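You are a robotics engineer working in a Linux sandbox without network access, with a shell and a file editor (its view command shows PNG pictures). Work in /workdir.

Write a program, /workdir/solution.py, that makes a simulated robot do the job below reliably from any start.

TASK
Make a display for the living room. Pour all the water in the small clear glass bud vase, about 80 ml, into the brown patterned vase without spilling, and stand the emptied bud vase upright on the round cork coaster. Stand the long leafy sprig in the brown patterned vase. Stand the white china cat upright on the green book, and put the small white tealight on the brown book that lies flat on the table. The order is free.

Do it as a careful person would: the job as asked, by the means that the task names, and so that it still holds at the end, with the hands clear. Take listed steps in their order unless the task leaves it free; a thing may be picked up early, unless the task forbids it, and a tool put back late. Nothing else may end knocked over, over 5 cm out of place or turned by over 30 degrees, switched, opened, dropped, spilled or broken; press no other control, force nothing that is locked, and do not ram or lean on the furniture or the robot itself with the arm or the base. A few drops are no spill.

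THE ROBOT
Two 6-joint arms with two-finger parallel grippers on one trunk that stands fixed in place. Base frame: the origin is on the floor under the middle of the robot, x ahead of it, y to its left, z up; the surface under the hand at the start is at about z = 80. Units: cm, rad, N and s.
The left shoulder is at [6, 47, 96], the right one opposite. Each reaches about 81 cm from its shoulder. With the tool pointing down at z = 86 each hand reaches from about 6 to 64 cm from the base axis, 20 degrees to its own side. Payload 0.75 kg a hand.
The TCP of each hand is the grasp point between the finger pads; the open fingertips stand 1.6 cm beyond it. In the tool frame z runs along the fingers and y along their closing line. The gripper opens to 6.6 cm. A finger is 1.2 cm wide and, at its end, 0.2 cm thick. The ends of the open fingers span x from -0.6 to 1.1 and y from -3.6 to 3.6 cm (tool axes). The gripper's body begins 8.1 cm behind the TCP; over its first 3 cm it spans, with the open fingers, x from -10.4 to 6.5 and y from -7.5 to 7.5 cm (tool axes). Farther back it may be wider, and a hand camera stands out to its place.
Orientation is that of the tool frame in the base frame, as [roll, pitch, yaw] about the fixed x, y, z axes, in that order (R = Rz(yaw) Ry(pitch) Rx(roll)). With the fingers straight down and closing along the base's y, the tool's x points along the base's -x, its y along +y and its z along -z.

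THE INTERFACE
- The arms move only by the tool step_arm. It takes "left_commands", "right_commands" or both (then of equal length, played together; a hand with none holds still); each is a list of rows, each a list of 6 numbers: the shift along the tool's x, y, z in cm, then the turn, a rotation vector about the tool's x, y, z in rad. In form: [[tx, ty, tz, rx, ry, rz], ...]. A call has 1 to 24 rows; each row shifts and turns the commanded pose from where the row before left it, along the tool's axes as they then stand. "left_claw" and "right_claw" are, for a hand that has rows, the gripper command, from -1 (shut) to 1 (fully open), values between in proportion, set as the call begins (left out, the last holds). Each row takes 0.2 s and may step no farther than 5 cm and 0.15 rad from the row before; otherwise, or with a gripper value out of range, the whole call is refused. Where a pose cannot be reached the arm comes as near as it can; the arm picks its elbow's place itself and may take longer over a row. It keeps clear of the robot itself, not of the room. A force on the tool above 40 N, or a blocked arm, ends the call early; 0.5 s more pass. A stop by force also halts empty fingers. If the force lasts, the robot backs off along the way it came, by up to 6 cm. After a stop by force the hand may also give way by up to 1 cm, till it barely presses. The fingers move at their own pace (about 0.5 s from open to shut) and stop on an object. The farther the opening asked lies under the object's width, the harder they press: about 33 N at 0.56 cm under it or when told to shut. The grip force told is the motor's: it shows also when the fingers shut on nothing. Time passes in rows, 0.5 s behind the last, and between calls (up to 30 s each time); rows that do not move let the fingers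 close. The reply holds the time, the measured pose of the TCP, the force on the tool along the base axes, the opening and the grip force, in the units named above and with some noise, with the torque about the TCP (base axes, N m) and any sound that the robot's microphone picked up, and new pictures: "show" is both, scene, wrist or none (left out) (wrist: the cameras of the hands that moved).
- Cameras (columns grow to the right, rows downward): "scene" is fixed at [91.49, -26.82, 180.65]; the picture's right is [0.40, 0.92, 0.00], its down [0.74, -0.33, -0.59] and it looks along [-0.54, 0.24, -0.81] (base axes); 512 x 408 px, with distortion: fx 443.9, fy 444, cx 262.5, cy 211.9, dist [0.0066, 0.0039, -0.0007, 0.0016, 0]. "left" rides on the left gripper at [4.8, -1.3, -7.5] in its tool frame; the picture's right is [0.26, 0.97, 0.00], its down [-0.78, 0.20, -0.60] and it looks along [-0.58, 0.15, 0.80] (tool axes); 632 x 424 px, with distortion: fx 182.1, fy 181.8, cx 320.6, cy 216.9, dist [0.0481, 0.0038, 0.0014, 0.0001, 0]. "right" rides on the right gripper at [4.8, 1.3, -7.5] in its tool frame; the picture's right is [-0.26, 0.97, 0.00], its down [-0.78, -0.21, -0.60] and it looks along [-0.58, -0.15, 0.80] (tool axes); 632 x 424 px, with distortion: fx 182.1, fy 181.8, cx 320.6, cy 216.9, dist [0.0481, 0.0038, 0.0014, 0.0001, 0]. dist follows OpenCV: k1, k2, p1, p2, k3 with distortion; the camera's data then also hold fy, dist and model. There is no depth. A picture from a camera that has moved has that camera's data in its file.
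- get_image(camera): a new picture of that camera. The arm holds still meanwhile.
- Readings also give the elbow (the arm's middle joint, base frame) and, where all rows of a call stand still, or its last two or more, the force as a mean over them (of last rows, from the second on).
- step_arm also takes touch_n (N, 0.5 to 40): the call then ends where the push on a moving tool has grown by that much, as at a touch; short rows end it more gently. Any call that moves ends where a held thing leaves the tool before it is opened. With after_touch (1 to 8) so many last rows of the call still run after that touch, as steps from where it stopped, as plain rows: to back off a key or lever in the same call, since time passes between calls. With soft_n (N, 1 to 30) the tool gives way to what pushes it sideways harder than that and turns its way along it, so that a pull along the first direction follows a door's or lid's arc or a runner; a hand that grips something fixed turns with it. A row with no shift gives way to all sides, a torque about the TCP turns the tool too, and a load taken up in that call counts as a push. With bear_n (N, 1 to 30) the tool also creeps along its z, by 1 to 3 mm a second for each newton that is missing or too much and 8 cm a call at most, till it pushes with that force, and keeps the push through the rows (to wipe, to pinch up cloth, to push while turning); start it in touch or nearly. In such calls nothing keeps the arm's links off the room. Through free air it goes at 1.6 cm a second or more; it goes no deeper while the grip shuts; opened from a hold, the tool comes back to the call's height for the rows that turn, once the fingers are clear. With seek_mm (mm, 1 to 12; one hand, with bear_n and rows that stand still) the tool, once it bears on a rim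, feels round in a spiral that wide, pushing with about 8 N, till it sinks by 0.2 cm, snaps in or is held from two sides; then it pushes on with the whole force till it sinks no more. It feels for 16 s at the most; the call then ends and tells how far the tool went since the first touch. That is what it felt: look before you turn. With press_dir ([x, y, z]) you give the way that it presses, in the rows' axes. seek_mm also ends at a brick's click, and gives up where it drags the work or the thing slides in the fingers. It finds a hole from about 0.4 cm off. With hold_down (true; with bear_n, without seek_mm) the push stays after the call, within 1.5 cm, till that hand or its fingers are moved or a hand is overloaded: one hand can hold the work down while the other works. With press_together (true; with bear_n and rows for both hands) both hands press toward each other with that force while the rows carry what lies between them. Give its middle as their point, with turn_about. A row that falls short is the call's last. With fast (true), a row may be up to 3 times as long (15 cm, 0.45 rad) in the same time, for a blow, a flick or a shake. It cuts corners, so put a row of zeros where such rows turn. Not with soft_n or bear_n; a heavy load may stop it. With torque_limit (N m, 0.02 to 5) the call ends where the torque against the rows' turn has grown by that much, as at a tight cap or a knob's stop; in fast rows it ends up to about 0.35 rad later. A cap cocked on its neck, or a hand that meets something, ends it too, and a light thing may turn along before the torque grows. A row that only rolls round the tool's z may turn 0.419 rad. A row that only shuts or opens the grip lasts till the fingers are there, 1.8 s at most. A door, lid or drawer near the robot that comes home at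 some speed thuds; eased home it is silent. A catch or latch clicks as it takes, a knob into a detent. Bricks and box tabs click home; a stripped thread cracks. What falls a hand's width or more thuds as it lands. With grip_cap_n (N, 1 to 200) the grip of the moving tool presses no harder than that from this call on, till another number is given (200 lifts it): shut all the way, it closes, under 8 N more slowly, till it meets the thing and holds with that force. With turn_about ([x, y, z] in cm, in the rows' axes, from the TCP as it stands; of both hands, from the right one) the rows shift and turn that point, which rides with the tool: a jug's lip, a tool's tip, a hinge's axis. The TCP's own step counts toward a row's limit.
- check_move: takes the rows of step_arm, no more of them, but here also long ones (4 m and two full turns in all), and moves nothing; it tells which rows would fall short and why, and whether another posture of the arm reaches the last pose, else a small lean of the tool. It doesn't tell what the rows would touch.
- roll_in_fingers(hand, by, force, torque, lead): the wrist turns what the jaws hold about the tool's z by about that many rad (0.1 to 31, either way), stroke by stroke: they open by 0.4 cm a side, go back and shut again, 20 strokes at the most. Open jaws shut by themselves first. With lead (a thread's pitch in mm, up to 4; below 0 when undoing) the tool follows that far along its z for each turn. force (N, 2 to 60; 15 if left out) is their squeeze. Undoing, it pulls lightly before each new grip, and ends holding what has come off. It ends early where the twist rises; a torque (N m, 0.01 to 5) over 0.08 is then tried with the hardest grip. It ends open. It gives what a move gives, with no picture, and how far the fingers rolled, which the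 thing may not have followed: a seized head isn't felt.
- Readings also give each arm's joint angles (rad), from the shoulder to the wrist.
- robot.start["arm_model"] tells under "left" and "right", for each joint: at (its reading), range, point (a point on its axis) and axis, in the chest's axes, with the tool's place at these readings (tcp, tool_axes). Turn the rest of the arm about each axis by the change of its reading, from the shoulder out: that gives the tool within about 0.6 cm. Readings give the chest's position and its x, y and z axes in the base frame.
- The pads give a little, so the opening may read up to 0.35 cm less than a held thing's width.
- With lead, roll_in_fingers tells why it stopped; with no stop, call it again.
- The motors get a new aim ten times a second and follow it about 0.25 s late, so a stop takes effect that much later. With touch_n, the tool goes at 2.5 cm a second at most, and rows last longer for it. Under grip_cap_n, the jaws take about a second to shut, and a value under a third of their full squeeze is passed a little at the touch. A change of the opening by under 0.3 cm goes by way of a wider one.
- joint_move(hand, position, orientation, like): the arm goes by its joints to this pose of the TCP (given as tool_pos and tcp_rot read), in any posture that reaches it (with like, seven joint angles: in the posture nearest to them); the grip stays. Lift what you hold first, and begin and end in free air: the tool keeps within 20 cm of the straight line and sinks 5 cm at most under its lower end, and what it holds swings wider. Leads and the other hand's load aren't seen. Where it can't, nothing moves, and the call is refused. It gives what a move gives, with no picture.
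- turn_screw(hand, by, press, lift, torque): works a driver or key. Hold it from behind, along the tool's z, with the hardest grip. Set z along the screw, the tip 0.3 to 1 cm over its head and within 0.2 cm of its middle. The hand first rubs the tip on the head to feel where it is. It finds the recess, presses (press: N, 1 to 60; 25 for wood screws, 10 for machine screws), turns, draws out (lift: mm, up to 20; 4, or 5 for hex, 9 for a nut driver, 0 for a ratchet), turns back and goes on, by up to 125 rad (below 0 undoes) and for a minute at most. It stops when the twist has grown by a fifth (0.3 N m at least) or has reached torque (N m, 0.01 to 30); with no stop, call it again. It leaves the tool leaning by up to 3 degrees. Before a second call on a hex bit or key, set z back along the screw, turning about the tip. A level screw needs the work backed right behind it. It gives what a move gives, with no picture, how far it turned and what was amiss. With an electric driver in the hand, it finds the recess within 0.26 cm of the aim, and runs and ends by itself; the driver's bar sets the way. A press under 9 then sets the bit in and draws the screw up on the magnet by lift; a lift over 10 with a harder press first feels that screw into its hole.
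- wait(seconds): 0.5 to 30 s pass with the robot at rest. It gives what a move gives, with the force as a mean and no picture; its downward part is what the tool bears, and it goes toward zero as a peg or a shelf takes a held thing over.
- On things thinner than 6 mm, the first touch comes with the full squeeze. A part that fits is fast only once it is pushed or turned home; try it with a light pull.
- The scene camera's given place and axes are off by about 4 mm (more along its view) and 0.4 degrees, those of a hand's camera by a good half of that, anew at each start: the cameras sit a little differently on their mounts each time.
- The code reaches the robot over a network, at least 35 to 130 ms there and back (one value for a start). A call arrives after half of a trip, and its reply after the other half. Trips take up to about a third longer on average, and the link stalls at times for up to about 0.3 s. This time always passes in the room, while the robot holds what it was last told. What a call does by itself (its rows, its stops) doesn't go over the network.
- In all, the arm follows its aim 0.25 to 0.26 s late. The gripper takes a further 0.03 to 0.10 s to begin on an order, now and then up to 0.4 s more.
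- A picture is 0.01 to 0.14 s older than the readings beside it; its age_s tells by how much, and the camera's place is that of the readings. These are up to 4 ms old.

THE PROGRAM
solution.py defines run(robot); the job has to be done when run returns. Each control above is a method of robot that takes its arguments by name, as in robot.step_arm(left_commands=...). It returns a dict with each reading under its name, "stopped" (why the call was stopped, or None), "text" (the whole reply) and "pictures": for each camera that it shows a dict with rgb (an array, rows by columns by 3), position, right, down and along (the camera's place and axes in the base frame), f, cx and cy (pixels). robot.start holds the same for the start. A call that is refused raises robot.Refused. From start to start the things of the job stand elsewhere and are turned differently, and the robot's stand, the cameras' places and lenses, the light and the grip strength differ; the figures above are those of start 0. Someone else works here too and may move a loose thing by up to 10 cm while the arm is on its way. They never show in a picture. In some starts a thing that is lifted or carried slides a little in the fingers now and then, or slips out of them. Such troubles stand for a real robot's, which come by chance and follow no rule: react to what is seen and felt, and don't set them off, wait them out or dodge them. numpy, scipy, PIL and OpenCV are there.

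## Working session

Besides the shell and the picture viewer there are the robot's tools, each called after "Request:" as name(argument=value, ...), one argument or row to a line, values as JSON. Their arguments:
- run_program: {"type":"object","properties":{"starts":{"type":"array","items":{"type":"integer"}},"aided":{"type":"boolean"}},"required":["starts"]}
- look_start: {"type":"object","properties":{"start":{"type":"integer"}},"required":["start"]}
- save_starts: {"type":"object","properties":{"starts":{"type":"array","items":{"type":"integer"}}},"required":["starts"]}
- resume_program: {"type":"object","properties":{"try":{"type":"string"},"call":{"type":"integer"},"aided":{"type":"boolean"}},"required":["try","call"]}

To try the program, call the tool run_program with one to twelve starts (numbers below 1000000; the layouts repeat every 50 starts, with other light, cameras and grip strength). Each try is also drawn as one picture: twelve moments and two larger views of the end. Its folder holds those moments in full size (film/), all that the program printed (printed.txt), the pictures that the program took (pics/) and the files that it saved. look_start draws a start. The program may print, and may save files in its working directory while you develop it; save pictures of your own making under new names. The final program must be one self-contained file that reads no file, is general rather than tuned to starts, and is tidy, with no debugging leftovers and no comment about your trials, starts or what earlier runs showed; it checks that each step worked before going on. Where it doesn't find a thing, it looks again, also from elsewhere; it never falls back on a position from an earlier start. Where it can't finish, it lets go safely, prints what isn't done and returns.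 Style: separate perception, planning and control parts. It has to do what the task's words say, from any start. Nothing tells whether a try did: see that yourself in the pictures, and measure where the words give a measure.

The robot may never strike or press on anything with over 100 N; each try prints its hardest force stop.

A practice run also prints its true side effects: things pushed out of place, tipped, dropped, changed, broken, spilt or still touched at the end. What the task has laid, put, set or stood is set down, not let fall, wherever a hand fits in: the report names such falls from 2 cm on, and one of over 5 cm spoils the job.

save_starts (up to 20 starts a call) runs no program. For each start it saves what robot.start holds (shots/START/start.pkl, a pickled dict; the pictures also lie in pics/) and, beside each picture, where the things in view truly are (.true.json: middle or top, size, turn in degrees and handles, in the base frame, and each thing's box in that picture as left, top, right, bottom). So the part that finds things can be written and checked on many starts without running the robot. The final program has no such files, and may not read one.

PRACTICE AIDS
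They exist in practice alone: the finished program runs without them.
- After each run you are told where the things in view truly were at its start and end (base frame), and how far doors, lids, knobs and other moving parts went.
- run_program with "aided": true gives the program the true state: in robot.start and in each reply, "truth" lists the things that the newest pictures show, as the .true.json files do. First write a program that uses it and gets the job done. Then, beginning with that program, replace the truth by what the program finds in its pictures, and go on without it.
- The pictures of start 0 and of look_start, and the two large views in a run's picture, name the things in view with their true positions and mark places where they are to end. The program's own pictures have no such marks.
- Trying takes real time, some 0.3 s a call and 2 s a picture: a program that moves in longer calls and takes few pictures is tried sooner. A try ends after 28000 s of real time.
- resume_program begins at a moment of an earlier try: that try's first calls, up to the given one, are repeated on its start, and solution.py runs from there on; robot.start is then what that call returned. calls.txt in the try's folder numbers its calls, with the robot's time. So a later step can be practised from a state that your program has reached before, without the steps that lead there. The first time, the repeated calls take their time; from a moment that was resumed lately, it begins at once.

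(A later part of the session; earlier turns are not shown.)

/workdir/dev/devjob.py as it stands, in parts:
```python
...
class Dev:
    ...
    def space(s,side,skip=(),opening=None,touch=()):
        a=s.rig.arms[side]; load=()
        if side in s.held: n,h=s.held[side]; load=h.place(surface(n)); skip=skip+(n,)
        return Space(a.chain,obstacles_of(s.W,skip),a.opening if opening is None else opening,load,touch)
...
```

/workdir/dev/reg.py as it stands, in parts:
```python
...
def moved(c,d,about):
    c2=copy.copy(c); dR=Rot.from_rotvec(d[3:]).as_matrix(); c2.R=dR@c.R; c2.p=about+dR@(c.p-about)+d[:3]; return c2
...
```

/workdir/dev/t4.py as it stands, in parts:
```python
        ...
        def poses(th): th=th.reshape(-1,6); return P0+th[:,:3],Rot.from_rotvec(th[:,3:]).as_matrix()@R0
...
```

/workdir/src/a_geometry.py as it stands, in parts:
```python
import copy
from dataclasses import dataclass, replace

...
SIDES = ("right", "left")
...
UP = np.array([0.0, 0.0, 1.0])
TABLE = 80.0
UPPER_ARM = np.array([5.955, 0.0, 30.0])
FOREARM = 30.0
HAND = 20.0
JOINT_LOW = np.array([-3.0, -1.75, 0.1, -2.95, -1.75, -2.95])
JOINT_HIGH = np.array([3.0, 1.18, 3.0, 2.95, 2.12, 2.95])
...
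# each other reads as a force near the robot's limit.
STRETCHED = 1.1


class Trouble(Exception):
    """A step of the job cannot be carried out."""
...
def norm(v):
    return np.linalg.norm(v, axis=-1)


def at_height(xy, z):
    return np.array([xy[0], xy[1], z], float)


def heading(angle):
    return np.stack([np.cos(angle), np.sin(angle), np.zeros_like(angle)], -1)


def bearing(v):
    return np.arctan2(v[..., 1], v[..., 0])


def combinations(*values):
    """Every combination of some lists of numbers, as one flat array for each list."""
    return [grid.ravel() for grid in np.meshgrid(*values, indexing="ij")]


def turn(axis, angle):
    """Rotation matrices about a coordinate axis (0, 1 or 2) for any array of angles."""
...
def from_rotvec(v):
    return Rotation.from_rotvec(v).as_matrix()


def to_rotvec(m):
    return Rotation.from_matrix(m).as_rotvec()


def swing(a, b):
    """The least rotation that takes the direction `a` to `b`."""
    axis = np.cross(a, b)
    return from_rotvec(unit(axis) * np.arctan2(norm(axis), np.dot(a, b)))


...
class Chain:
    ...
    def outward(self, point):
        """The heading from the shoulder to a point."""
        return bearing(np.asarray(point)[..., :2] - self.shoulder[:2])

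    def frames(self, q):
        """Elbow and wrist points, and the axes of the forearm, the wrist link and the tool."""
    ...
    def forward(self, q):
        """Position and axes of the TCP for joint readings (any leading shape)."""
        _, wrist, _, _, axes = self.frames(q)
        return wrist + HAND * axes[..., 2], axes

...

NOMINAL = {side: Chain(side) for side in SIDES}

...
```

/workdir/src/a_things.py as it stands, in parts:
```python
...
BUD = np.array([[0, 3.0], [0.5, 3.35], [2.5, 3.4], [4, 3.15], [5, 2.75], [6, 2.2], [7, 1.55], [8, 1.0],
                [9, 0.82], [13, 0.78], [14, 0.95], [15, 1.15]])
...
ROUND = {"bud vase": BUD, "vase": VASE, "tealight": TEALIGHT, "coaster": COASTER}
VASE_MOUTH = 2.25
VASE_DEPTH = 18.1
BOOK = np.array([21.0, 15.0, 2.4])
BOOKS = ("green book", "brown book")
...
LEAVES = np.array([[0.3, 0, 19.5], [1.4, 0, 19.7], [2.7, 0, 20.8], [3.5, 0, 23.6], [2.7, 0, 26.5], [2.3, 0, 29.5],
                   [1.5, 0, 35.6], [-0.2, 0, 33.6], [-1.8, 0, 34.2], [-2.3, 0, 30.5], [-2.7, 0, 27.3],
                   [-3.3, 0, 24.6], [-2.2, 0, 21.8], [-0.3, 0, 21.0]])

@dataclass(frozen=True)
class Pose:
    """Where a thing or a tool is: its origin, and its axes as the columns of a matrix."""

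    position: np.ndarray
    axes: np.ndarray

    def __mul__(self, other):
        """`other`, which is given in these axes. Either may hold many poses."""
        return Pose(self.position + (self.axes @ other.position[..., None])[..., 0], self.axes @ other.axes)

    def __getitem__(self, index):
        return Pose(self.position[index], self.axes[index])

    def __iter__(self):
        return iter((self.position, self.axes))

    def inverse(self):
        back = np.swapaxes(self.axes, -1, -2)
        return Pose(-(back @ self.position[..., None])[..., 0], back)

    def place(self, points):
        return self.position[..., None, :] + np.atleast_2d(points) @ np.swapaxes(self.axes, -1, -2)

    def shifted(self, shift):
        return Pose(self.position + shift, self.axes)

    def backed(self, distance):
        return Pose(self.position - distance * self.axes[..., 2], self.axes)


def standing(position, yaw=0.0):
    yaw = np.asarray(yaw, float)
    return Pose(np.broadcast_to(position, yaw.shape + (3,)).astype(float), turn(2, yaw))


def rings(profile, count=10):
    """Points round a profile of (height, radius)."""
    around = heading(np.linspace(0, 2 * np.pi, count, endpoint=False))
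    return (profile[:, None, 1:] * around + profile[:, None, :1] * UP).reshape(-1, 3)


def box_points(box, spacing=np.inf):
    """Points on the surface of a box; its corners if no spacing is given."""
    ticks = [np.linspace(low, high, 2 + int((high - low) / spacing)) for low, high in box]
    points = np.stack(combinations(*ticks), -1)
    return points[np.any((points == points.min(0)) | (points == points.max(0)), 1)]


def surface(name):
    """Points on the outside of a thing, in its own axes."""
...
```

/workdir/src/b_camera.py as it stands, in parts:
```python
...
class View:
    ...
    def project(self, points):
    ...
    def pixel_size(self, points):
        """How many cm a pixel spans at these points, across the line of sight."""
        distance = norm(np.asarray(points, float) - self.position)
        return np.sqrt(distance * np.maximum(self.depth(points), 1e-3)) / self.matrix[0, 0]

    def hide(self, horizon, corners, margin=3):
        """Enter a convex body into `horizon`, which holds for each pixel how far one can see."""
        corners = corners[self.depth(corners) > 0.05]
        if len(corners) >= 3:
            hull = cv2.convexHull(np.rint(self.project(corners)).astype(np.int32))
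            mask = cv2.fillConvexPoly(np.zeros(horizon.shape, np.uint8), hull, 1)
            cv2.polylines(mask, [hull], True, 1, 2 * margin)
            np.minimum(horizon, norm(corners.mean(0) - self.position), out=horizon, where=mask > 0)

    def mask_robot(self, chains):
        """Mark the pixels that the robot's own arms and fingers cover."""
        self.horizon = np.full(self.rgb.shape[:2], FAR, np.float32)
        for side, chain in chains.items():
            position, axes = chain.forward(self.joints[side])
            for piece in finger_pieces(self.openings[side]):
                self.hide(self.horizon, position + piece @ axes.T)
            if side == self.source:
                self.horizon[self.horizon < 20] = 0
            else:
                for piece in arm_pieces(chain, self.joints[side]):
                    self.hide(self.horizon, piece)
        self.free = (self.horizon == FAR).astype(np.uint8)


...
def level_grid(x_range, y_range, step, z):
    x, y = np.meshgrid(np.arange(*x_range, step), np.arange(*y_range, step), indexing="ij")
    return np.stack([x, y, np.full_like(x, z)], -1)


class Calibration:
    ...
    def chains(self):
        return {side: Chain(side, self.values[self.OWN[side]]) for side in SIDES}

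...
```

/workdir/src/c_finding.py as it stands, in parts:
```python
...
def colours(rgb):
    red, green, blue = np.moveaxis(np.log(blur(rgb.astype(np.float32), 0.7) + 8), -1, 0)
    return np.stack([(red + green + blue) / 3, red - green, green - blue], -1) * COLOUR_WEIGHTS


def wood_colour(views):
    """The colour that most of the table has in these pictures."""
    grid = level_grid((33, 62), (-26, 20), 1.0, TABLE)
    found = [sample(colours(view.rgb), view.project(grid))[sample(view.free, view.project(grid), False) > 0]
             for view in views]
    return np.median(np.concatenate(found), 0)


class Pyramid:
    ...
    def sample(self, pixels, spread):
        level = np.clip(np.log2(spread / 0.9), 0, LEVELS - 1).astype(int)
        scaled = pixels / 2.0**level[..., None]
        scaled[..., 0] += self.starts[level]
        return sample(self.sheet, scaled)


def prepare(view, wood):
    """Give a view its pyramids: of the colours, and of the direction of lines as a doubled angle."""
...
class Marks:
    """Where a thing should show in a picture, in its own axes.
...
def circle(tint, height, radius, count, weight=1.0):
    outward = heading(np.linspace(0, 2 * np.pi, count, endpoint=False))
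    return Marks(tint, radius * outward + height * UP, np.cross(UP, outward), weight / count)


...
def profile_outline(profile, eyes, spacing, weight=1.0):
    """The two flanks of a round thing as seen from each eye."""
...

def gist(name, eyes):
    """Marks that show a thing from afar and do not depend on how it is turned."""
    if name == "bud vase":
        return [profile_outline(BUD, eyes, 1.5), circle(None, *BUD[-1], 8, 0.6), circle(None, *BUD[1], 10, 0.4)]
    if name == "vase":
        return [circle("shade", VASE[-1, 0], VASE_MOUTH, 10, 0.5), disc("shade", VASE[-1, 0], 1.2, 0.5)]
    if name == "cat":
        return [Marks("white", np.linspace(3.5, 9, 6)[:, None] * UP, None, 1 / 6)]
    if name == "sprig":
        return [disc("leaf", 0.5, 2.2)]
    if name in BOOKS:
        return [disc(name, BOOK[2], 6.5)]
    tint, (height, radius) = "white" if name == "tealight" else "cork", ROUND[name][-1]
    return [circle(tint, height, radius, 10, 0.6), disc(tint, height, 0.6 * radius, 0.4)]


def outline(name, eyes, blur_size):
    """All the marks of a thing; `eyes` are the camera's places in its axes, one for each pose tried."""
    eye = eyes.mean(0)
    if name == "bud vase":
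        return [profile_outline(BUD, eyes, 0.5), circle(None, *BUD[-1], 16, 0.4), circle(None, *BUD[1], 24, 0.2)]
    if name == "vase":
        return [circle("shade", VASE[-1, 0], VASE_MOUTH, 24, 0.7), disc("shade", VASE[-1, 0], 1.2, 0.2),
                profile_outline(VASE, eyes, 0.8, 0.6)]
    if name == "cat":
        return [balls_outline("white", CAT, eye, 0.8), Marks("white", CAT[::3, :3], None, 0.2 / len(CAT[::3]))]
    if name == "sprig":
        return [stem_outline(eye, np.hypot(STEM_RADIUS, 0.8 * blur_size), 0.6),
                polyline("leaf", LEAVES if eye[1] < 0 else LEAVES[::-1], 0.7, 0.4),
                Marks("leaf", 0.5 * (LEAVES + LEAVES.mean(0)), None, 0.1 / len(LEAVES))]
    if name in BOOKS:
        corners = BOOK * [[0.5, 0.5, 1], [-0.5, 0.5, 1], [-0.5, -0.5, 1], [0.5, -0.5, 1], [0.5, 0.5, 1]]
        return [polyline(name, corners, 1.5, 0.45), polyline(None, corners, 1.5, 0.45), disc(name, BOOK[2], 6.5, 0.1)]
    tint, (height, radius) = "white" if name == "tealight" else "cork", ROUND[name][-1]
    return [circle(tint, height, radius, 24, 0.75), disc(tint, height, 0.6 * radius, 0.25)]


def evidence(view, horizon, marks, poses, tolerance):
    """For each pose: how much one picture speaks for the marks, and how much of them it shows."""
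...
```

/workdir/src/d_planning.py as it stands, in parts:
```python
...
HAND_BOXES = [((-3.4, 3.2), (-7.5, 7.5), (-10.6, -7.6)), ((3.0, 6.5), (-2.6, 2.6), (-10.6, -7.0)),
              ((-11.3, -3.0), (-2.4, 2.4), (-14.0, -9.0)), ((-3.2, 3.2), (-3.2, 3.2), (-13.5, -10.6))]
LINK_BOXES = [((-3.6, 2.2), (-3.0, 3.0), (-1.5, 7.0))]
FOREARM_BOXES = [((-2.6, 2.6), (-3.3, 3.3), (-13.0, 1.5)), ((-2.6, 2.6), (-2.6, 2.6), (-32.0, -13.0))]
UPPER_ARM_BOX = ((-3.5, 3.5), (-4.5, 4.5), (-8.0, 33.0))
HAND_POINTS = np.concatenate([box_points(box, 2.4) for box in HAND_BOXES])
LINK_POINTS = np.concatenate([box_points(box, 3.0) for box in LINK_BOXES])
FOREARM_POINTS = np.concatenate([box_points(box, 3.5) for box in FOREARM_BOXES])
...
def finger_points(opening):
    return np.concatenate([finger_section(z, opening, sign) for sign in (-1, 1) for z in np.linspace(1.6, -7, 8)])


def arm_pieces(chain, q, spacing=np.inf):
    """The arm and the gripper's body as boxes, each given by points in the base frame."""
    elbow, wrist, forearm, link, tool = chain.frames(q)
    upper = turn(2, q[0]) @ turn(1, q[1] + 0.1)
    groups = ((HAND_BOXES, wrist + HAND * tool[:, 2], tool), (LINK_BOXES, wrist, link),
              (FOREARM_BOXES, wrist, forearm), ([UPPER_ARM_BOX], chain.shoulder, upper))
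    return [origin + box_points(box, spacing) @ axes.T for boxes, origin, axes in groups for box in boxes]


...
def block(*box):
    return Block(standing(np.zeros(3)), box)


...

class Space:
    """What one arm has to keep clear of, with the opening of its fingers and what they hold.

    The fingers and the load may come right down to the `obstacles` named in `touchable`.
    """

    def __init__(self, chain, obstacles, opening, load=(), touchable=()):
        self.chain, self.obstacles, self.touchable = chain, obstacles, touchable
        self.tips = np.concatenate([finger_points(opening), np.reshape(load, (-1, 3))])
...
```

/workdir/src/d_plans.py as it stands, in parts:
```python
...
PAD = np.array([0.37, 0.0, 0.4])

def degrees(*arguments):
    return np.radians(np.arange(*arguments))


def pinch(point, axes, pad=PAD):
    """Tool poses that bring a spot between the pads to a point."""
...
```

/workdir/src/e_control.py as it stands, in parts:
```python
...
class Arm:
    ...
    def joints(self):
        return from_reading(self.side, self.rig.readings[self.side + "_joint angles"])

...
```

View /workdir/view/a.png

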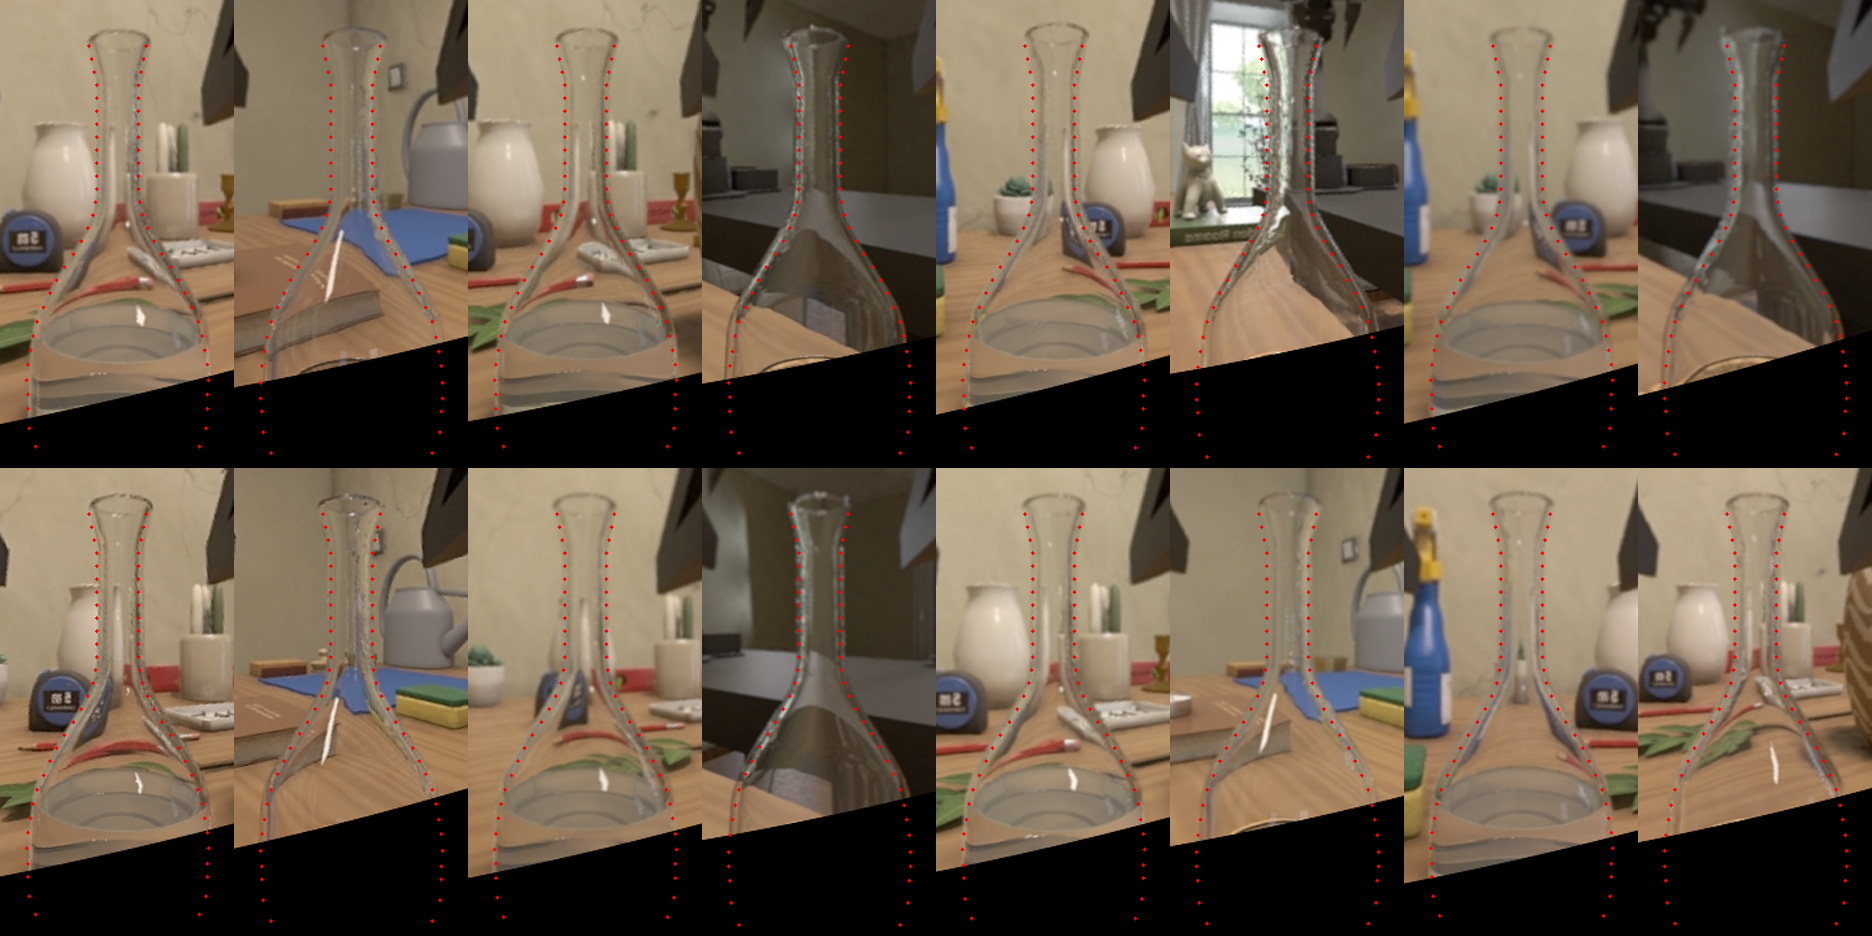

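```bash
cd /workdir && cp -r src src_old2 && python3 - <<'E'
p='src/a_geometry.py'; s=open(p).read()
a=s.index('    def inverse('); b=s.index('NOMINAL = ')
s=s[:a]+'''    def inverse(self, position, axes, bend):
        """Elbow-up joint readings for TCP poses (any leading shape), the wrist bent to the side `bend` (1 or -1).

        They are NaN where a pose is out of reach or needs a nearly straight wrist.
        """
        w = (position - HAND * axes[..., 2] - self.shoulder) @ self.tilt
        span, upper = np.maximum(norm(w), 1.0), norm(UPPER_ARM)
        waist = bearing(w)
        lean = np.arctan2(norm(w[..., :2]), w[..., 2])
        lift = lean - np.arccos(np.clip((upper**2 + span**2 - FOREARM**2) / (2 * upper * span), -1, 1))
        fore = lean + np.arccos(np.clip((FOREARM**2 + span**2 - upper**2) / (2 * FOREARM * span), -1, 1))
        lift = lift - np.arctan2(UPPER_ARM[0], UPPER_ARM[2])
        m = np.swapaxes(self.tilt @ turn(2, waist) @ turn(1, fore), -1, -2) @ axes
        wrist = bend * np.arccos(np.clip(m[..., 2, 2], -1, 1))
        twist = np.arctan2(bend * m[..., 1, 2], bend * m[..., 0, 2])
        rest = np.swapaxes(turn(2, twist) @ turn(1, wrist), -1, -2) @ m
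        q = np.stack([waist, lift, fore - lift, twist, wrist, bearing(rest[..., 0])], -1) - self.offsets
        valid = (np.all((q >= JOINT_LOW) & (q <= JOINT_HIGH), -1) & (bend * q[..., 4] >= STRAIGHT_WRIST)
                 & (span < upper + FOREARM - 0.3))
        return np.where(valid[..., None], q, np.nan)


def bend_of(q):
    return 1.0 if q[4] >= 0 else -1.0


'''+s[b:]
s=s.replace('''STRETCHED = 1.1
''','''STRETCHED = 1.1
# With the wrist straighter than this, a pose of the tool hardly tells the forearm's twist.
STRAIGHT_WRIST = 0.22
''')
s=s.replace('''def at_height(''','''def degrees(*arguments):
    return np.radians(np.arange(*arguments))


def at_height(''')
s=s.replace("import copy\n","")
open(p,'w').write(s)

p='src/a_things.py'; s=open(p).read()
s=s.replace('''VASE_MOUTH = 2.25''','''GLASS_WALL = 0.24
VASE_MOUTH = 2.25''')
s=s.replace('''def standing(position, yaw=0.0):
    yaw = np.asarray(yaw, float)
    return Pose(np.broadcast_to(position, yaw.shape + (3,)).astype(float), turn(2, yaw))
''','''def standing(position, yaw=0.0):
    position, yaw = np.broadcast_arrays(np.asarray(position, float), np.asarray(yaw, float)[..., None])
    return Pose(position, turn(2, yaw[..., 0]))


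def apart(name, a, b):
    """How far any part of a thing lies from itself in two poses, leaving aside a round thing's turn."""
    points = [0 * UP, ROUND[name][-1, 0] * UP] if name in ROUND else surface(name)
    return norm(a.place(points) - b.place(points)).max()
''')
open(p,'w').write(s)

p='src/b_camera.py'; s=open(p).read()
s=s.replace("np.minimum(horizon, norm(corners.mean(0) - self.position), out=horizon, where=mask > 0)","np.minimum(horizon, np.float32(norm(corners - self.position).min()), out=horizon, where=mask > 0)")
open(p,'w').write(s)

p='src/c_finding.py'; s=open(p).read()
s=s.replace('''        return [profile_outline(BUD, eyes, 0.5), circle(None, *BUD[-1], 16, 0.4), circle(None, *BUD[1], 24, 0.2)]''',
'''        wall = BUD - [0, GLASS_WALL / 2]
        return [profile_outline(wall, eyes, 0.5), circle(None, *BUD[-1], 16, 0.4), circle(None, *wall[1], 24, 0.2)]''')
a=s.index('@dataclass\nclass Sighting')
s=s[:a]+'''@dataclass
class Sighting:
    """A thing's likeliest pose; `score` is near 1 for a perfect match, `shown` counts whole good views of it."""

    pose: Pose
    score: float
    shown: float


class Matcher:
    """Rates poses of one thing against some pictures, in which other things may hide it."""

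    def __init__(self, name, views, others):
        self.name, self.views = name, views
        self.horizons = [view.horizon.copy() for view in views]
        for view, horizon in zip(views, self.horizons):
            for other, pose in others.items():
                if other in ("vase", "cat", "sprig") and other != name:
                    view.hide(horizon, pose.place(LEAVES if other == "sprig" else surface(other)), 1)

    def rate(self, poses, tolerance, marks_of=outline):
        """Score and `shown` for many poses, which may be off by about `tolerance`."""
        total, shown = np.zeros((2, len(poses.position)))
        for view, horizon in zip(self.views, self.horizons):
            eyes = poses.inverse().place(view.position)[:, 0]
            blur_size = max(tolerance, 1.2 * view.pixel_size(poses.position.mean(0)))
            for marks in marks_of(self.name, eyes, blur_size):
                found = evidence(view, horizon, marks, poses, tolerance)
                total, shown = total + found[0], shown + found[1]
        return total / (shown + 0.15), shown

    def climb(self, vary, start, pull, tolerances=(0.5, 0.25, 0.12, 0.06)):
        """Climb to the best pose. `vary` makes poses from rows of numbers, each about a shift in cm.

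        `pull` holds the numbers near zero where the pictures say little about them.
        """
        moves = np.stack(combinations(*[[0, -1, 1]] * len(start)), -1)
        moves, values = moves[np.abs(moves).sum(1) <= 2], np.array(start, float)
        for tolerance in tolerances:
            for _ in range(6):
                tried = values + 0.7 * tolerance * moves
                scores, shown = self.rate(vary(tried), max(tolerance, 0.1))
                best = np.argmax(scores - (pull * tried**2).sum(1))
                values = tried[best]
                if best == 0:
                    break
        return Sighting(vary(values[None])[0], scores[best], shown[best])

    def resting(self, pose, pull=0.0):
        """Refine the pose of a thing that rests on something level."""
        points = pose.place(surface(self.name))
        pivot = points.mean(0)
        lever = norm((points - pivot)[:, :2]).mean()

        def vary(rows):
            spin = turn(2, rows[:, 2:].sum(1) / lever)
            return Pose(pivot + np.c_[rows[:, :2], 0 * rows[:, 0]] + spin @ (pose.position - pivot), spin @ pose.axes)

        return self.climb(vary, np.zeros(2 if self.name in ROUND else 3), pull)

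    def held(self, pose, pivot):
        """Refine the pose of a thing that may have slid along its own axis and tipped about `pivot`."""
        lever = 15.0 if self.name == "sprig" else 8.0

        def vary(rows):
            tip = from_rotvec(rows[:, 3:] @ pose.axes[:, :2].T / lever)
            return Pose(pivot + (tip @ (pose.position - pivot + rows[:, :3] @ pose.axes.T)[..., None])[..., 0],
                        tip @ pose.axes)

        pull = np.array([0.08, 0.08, 0.015, 0.015, 0.015])
        tips = np.arange(-4, 4.1, 1.0) if self.name == "sprig" else [0]
        seeds = np.stack(combinations([0], [0], np.arange(-3, 1.6, 0.75), tips, tips), -1)
        scores = self.rate(vary(seeds), 0.5)[0] - (0.3 * pull * seeds**2).sum(1)
        return self.climb(vary, seeds[scores.argmax()], pull)

    def guesses(self, spot):
        """Poses that put the thing's gist near a spot, in groups that are turned alike."""
        if self.name in ROUND:
            reach, step, yaws = 0.6, 0.6, [0.0]
        elif self.name in BOOKS:
            reach, step, yaws = 3.0, 1.0, degrees(0, 180, 7.5)
        else:
            reach, step, yaws = (1.6, 0.8, degrees(0, 360, 20)) if self.name == "cat" else (2.4, 0.8, degrees(0, 360, 5))
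        spots = spot + level_grid((-reach, reach + 0.1), (-reach, reach + 0.1), step, 0).reshape(-1, 3)
        groups = [standing(spots, yaw) for yaw in yaws]
        if self.name == "sprig":
            return [group * Pose(np.array([0, LEAVES[:, 2].mean(), 0.35]), turn(0, np.pi / 2)) for group in groups]
        return groups

    def search(self, spots, count=3):
        """The best match at the likeliest few of some spots."""
        scores = self.rate(standing(spots), 0.6, gist)[0]
        sightings = []
        while len(sightings) < count and scores.max() > (0.5 * sightings[0].score if sightings else -1):
            spot = spots[scores.argmax()]
            fits, group = max(((self.rate(group, 0.6)[0], group) for group in self.guesses(spot)),
                              key=lambda rated: rated[0].max())
            pose = group[fits.argmax()]
            sides_up = [pose, pose * standing(np.zeros(3), np.pi)] if self.name == "sprig" else [pose]
            sightings.append(max((self.resting(start) for start in sides_up), key=lambda sighting: sighting.score))
            scores[norm(spots - spot) < (8 if self.name in BOOKS + ("sprig",) else 3)] = -1
        return max(sightings, key=lambda sighting: sighting.score)
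'''
s=s.replace('def gist(name, eyes):','def gist(name, eyes, blur_size):')
open(p,'w').write(s)
E
cat > src/c_world.py <<'E'


# =====================================================================================
# Perception: what is known of the things
# =====================================================================================

# The score from which a match counts as the thing, in the order in which they are looked for.
FOUND = {"vase": 0.38, "green book": 0.42, "brown book": 0.36, "cat": 0.28, "tealight": 0.5, "coaster": 0.4,
         "sprig": 0.3, "bud vase": 0.3}
WORK_AREA = (24.0, 72.0), (-56.0, 52.0)
GOALS = {"cat": "green book", "tealight": "brown book", "bud vase": "coaster"}


@dataclass
class Load:
    """A thing in the fingers: its pose in tool axes, and the pose from which it was picked up."""

    name: str
    pose: Pose
    origin: Pose


class World:
    """Where the things rest, how the held ones sit in the fingers, and which ones have gone missing."""

    def __init__(self, calibration):
        self.calibration = calibration
        self.things, self.loads, self.missing, self.woods = {}, {}, set(FOUND), {}

    def learn_colours(self, views):
        self.woods = {source: wood_colour([view for view in views if view.source == source])
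                      for source in ("scene",) + SIDES}

    def holder(self, name):
        return next((side for side, load in self.loads.items() if load.name == name), None)

    def tool(self, side, view):
        return Pose(*self.calibration.chains[side].forward(view.joints[side]))

    def matcher(self, name, views):
        for view in views:
            if view.pyramids is None:
                prepare(view, self.woods[view.source])
        held = {load.name: self.tool(side, views[-1]) * load.pose for side, load in self.loads.items()}
        return Matcher(name, views, {**self.things, **held})

    def top_of(self, name):
        """The middle of the upper side of a book, the coaster or the vase."""
        return self.things[name].position + (BOOK[2] if name in BOOKS else ROUND[name][-1, 0]) * UP

    def over(self, support, points, margin=0.0):
        """Which of the points lie over a book or the coaster, by a margin."""
        local = self.things[support].inverse().place(points)[:, :2]
        if support in BOOKS:
            return np.all(np.abs(local) < BOOK[:2] / 2 - margin, 1)
        return norm(local) < ROUND[support][-1, 1] - margin

    def spots(self, name, reach):
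        """Places where a thing could rest within reach of where it was, or anywhere if that isn't known."""
        spots = level_grid(*WORK_AREA, 1.5 if name in BOOKS else 0.8, TABLE).reshape(-1, 3)
        if name in self.things and np.isfinite(reach):
            middle = self.things[name].place(LEAVES.mean(0) if name == "sprig" else np.zeros(3))[0]
            distances = norm((spots - middle)[:, :2])
            spots = spots[distances < distances.min() + reach]
        for other, pose in self.things.items():
            if other == name or other in self.missing:
                continue
            if other in GOALS.values() and name not in GOALS.values():
                spots[self.over(other, spots), 2] = self.top_of(other)[2]
            elif other in ("vase", "cat", "tealight") and name not in GOALS.values():
                spots = spots[norm((spots - pose.position)[:, :2]) > (6.0 if other == "vase" else 3.0)]
        return spots

    def search(self, name, views, reach=np.inf):
        """Look for a missing thing; tell whether it was found."""
        sighting = self.matcher(name, views).search(self.spots(name, reach))
        if sighting.score >= FOUND[name]:
            self.things[name] = sighting.pose
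            self.missing.discard(name)
        return name not in self.missing

    def follow(self, name, views, measure):
        """Check that a resting thing is still there, else find it nearby. With `measure`, refine its pose."""
        matcher = self.matcher(name, views)
        here = matcher.resting(self.things[name], pull=0.08)
        if here.score < FOUND[name] + 0.08 and here.shown > 0.25:
            there = matcher.search(self.spots(name, 13.0))
            if there.score > max(FOUND[name], here.score + 0.1):
                here, measure = there, True
            elif here.score < 0.7 * FOUND[name]:
                self.missing.add(name)
        if here.score >= FOUND[name]:
            self.missing.discard(name)
        if measure and here.score >= 0.7 * FOUND[name]:
            self.things[name] = here.pose

    def follow_load(self, side, views):
        """Measure how a held thing sits in the fingers."""
        load, tool = self.loads[side], self.tool(side, views[-1])
        sighting = self.matcher(load.name, views).held(tool * load.pose, tool.place(PAD)[0])
        if sighting.score >= 0.7 * FOUND[load.name]:
            load.pose = tool.inverse() * sighting.pose
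            self.missing.discard(load.name)
        else:
            self.missing.add(load.name)

    def observe(self, views, focus):
        """Check everything against new pictures, measure the things in `focus`, and tell how far any has moved."""
        before = {**self.things, **{load.name: load.pose for load in self.loads.values()}}
        for side, load in self.loads.items():
            if load.name in focus:
                self.follow_load(side, views)
        for name in self.things:
            self.follow(name, views, name in focus)
        after = {**self.things, **{load.name: load.pose for load in self.loads.values()}}
        return max(apart(name, before[name], after[name]) for name in before)

    def at_goal(self, name):
        """Whether a thing was last seen upright, well within the thing that it belongs on."""
        if name not in self.things or GOALS[name] not in self.things or name in self.missing:
            return False
        foot = self.things[name].position
        return bool(self.over(GOALS[name], foot, 3.0)[0]) and abs(foot[2] - self.top_of(GOALS[name])[2]) < 0.3

    def water_line(self, views):
        """How plainly the pictures show a water level in the held bud vase."""
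        side = self.holder("bud vase")
        pose = self.tool(side, views[-1]) * self.loads[side].pose
        levels = standing(pose.place(np.arange(2.0, 4.5, 0.15)[:, None] * UP))
        ring = circle(None, 0.0, BUD[:, 1].max() - 2 * GLASS_WALL, 32)
        return self.matcher("bud vase", views).rate(levels, 0.15, lambda *_: [ring])[0].max()

    def leaves_over_vase(self, views):
        """How plainly the pictures show the sprig's leaves standing out of the vase."""
        middle = self.top_of("vase") + (LEAVES[:, 2].mean() - VASE_DEPTH) * UP
        spots = level_grid(*(middle[:2, None] + [-4, 4.1]), 0.8, middle[2]).reshape(-1, 3)
        column = Marks("leaf", np.linspace(-3, 3, 7)[:, None] * UP, None, 1 / 7)
        return self.matcher("sprig", views).rate(standing(spots), 0.4, lambda *_: [column])[0].max()

    def bare_spots(self, views):
        """Places on the table where the pictures show nothing but wood, away from its edges."""
        grid = level_grid(*WORK_AREA, 1.0, TABLE)
        wood = np.zeros(grid.shape[:2], np.uint8)
        for view in views:
            pixels = view.project(grid)
            tone = sample(colours(view.rgb) - self.woods[view.source], pixels)
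            wood += (norm(tone) < 0.09) & (sample(view.free, pixels, False) > 0)
        roomy = cv2.erode((wood > 0).astype(np.uint8), np.ones((9, 9), np.uint8), borderValue=0)
        return grid[::2, ::2][roomy[::2, ::2] > 0]
E
python3 - <<'E'
p='/workdir/src/d_planning.py'; s=open(p).read()
s=s.replace('''def arm_pieces(chain, q, spacing=np.inf):
    """The arm and the gripper's body as boxes, each given by points in the base frame."""
    elbow, wrist, forearm, link, tool = chain.frames(q)
    upper = turn(2, q[0]) @ turn(1, q[1] + 0.1)
    groups = ((HAND_BOXES, wrist + HAND * tool[:, 2], tool), (LINK_BOXES, wrist, link),
              (FOREARM_BOXES, wrist, forearm), ([UPPER_ARM_BOX], chain.shoulder, upper))
    return [origin + box_points(box, spacing) @ axes.T for boxes, origin, axes in groups for box in boxes]
''','''def arm_boxes(chain, q):
    """The arm and the gripper's body as boxes, each with the pose in whose axes it is given."""
    _, wrist, forearm, link, tool = chain.frames(q)
    upper = turn(2, q[0]) @ turn(1, q[1] + 0.1)
    groups = ((HAND_BOXES, wrist + HAND * tool[:, 2], tool), (LINK_BOXES, wrist, link),
              (FOREARM_BOXES, wrist, forearm), ([UPPER_ARM_BOX], chain.shoulder, upper))
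    return [(Pose(origin, axes), box) for boxes, origin, axes in groups for box in boxes]
''')
a=s.index('class Space:')
s=s[:a]+'''class Group:
    """Several obstacles kept at a further distance; points that are far from all of them are rated quickly."""

    def __init__(self, blocks, margin):
        self.blocks, self.margin = blocks, margin
        corners = np.array([shape.middle + sign * np.abs(shape.axes) @ shape.half_size
                            for shape in blocks for sign in (-1, 1)])
        self.bounds = block(*np.c_[corners.min(0), corners.max(0)])

    def distance(self, points):
        found = self.bounds.distance(points)
        near = found < 3 + self.margin
        found[near] = np.min([shape.distance(points[near]) for shape in self.blocks], 0)
        return found - self.margin


class Space:
    """What one arm has to keep clear of, with the opening of its fingers and what they hold.

    The fingers and the load may come right down to the `obstacles` named in `touchable`.
    """

    def __init__(self, chain, obstacles, opening, load=(), touchable=()):
        self.chain, self.obstacles, self.touchable = chain, obstacles, touchable
        self.tips = np.concatenate([finger_points(opening), np.reshape(load, (-1, 3))])

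    def clearance(self, q):
        """The least distance to any obstacle for each row of joint angles; -inf if out of reach."""
        q = np.reshape(q, (-1, 6))
        least = np.full(len(q), -np.inf)
        valid = np.flatnonzero(np.isfinite(q).all(1))
        for first in range(0, len(valid), 100):
            rows = valid[first:first + 100]
            _, wrist, forearm, link, tool = self.chain.frames(q[rows])
            tcp = wrist + HAND * tool[..., 2]
            parts = ((self.tips, tcp, tool), (HAND_POINTS, tcp, tool), (LINK_POINTS, wrist, link),
                     (FOREARM_POINTS, wrist, forearm))
            points = np.concatenate([Pose(origin, axes).place(local) for local, origin, axes in parts], 1)
            points = points.astype(np.float32)
            least[rows] = np.min([shape.distance(points[:, len(self.tips) * (name in self.touchable):]).min(1)
                                  for name, shape in self.obstacles.items()], 0)
        return least

    def rate(self, tools, bend, enough=2.0):
        """Joint angles for tool poses, and a cost: 0 is easy and well clear, inf cannot be done."""
        q = self.chain.inverse(*tools, bend)
        clearance = self.clearance(q)
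        margin = np.minimum(np.minimum(q - JOINT_LOW, JOINT_HIGH - q).min(-1), np.abs(q[:, 4]) - STRAIGHT_WRIST)
        cost = (np.maximum(0, enough - clearance)**2 + 0.15 * np.abs(q[:, 3]) + 0.03 * np.abs(q[:, 5])
                + 4 * np.maximum(0, 0.25 - margin) + 3 * np.maximum(0, 0.55 - q[:, 2]))
        return q, np.where((clearance > 0.4) & (margin > 0.04), cost, np.inf)


def travel(chain, a, b):
    """A measure in cm of how far the hand goes between joint angles."""
    change = np.abs(np.asarray(b) - a)
    return np.maximum(norm(chain.forward(b)[0] - chain.forward(a)[0]), (change * [30, 30, 30, 12, 16, 10]).max(-1))


def wrist_corners(a, b):
    """Way points from `a` toward `b` that keep the forearm's twist while the wrist passes through straight."""
    if a[4] * b[4] >= 0:
        return [a]
    shares = np.clip((1.3 * STRAIGHT_WRIST * np.sign([a[4], b[4]]) - a[4]) / (b[4] - a[4]), 0, 1)
    corners = a + shares[:, None] * (b - a)
    corners[:, 3] = a[3] if shares[0] == 0 else b[3] if shares[1] == 1 else corners[:, 3].mean()
    return [a, *corners]


def elbow_corners(a, b):
    """Way points from `a` toward `b` that turn a stretched arm's shoulder and elbow in turn, lifting first."""
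    if (b[1] - a[1]) * (b[2] - a[2]) >= 0 or min(a[2], b[2]) >= STRETCHED:
        return [a]
    first, last = a + np.clip((np.minimum([a[2], b[2]], STRETCHED) - a[2]) / (b[2] - a[2]), 0, 1)[:, None] * (b - a)
    corner = (first + last) / 2
    corner[1:3] = np.minimum(first, last)[1:3]
    return [a, first, corner, last]


def joint_path(chain, points, spacing=1.5):
    """A dense path through joint angles that the robot can follow."""
    for corners in (elbow_corners, wrist_corners):
        points = [q for a, b in zip(points[:-1], points[1:]) for q in corners(a, b)] + [points[-1]]
    return np.concatenate([np.linspace(a, b, 2 + int(travel(chain, a, b) / spacing))
                           for a, b in zip(points[:-1], points[1:])])


def tool_path(chain, tools, bend):
    """Joint angles through a dense list of poses, or None if the arm cannot follow them smoothly."""
    path = chain.inverse(*tools, bend)
    return path if np.abs(np.diff(path, axis=0)).max() < 0.3 else None


def tool_line(chain, q, goal, spacing=0.5):
    """Joint angles along a straight line of the TCP from `q` to a pose, or None."""
    position, axes = chain.forward(q)
    shift, rotation = goal.position - position, to_rotvec(goal.axes @ axes.T)
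    share = np.linspace(0, 1, 2 + int(max(norm(shift), 15 * norm(rotation)) / spacing))[:, None]
    return tool_path(chain, Pose(position + share * shift, from_rotvec(share * rotation) @ axes), bend_of(q))


def plan_transit(space, start, goal, upright=None, wanted=2.5, needed=0.5):
    """A joint path with the best clearance that a search over one or two way points finds, or None.

    `upright` is the axis of a load, in tool axes, that is to be carried level and low.
    """
    chain, rng = space.chain, np.random.default_rng(0)
    ends = space.clearance([start, goal])
    ceiling = chain.forward(np.array([start, goal]))[0][:, 2].max() + 3

    def rate(points, floor):
        path = joint_path(chain, points)
        gone = np.r_[0, np.cumsum(travel(chain, path[:-1], path[1:]))]
        cost = 0.004 * gone[-1]
        if upright is not None:
            positions, axes = chain.forward(path)
            tilts = np.arccos(np.clip((axes @ upright)[:, 2], -1, 1))
            cost += 8 * max(0.0, tilts.max() - max(0.15, tilts[0])) + 0.04 * max(0.0, positions[:, 2].max() - ceiling)
        if -cost <= floor:
            return -np.inf, -np.inf, path
        due = np.minimum(wanted, np.minimum(ends[0] + 0.3 * gone, ends[1] + 0.3 * (gone[-1] - gone)))
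        for stride in (5, 1):
            found = space.clearance(path[::stride])
            score = min(0.0, (found - due[::stride]).min()) - cost
            if score <= floor:
                return -np.inf, -np.inf, path
        return score, (found - np.minimum(due - 0.2, needed)).min(), path

    def way_point(share, spread):
        q = start + share * (goal - start)
        position, axes = chain.forward(q)
        if upright is not None:
            axes = swing(axes @ upright, UP) @ axes
        rise = 12 if upright is None else rng.uniform(0, 12)
        shifted = position + spread * (rng.normal(size=3) * [7, 7, rise / 2] + rise * UP - 6 * heading(q[0]))
        axes = turn(2, chain.outward(shifted) - chain.outward(position) + spread * rng.normal() * 0.3) @ axes
        return chain.inverse(shifted, axes, bend_of(q))

    best = rate([start, goal], -np.inf)
    enough = -0.2 - 0.007 * travel(chain, start, goal)
    for attempt in range(600):
        if best[0] > enough or (attempt > 120 and best[1] >= 0 and best[0] > enough - 0.006 * attempt):
            break
        shares = [rng.uniform(0, 1)] if attempt % 2 else [rng.uniform(0, 0.3), rng.uniform(0.7, 1)]
        vias = [way_point(share, rng.uniform(0.02, 0.4 + min(1.0, attempt / 60))) for share in shares]
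        if np.isfinite(vias).all():
            best = max(best, rate([start, *vias, goal], best[0]), key=lambda rated: rated[0])
    return best[2] if best[1] >= 0 else None
'''
open(p,'w').write(s)
p='/workdir/src/b_camera.py'; s=open(p).read()
s=s.replace('''                for piece in arm_pieces(chain, self.joints[side]):
                    self.hide(self.horizon, piece)''','''                for pose, box in arm_boxes(chain, self.joints[side]):
                    self.hide(self.horizon, pose.place(box_points(box)))''')
open(p,'w').write(s)
E
```

```text
(no output)
```

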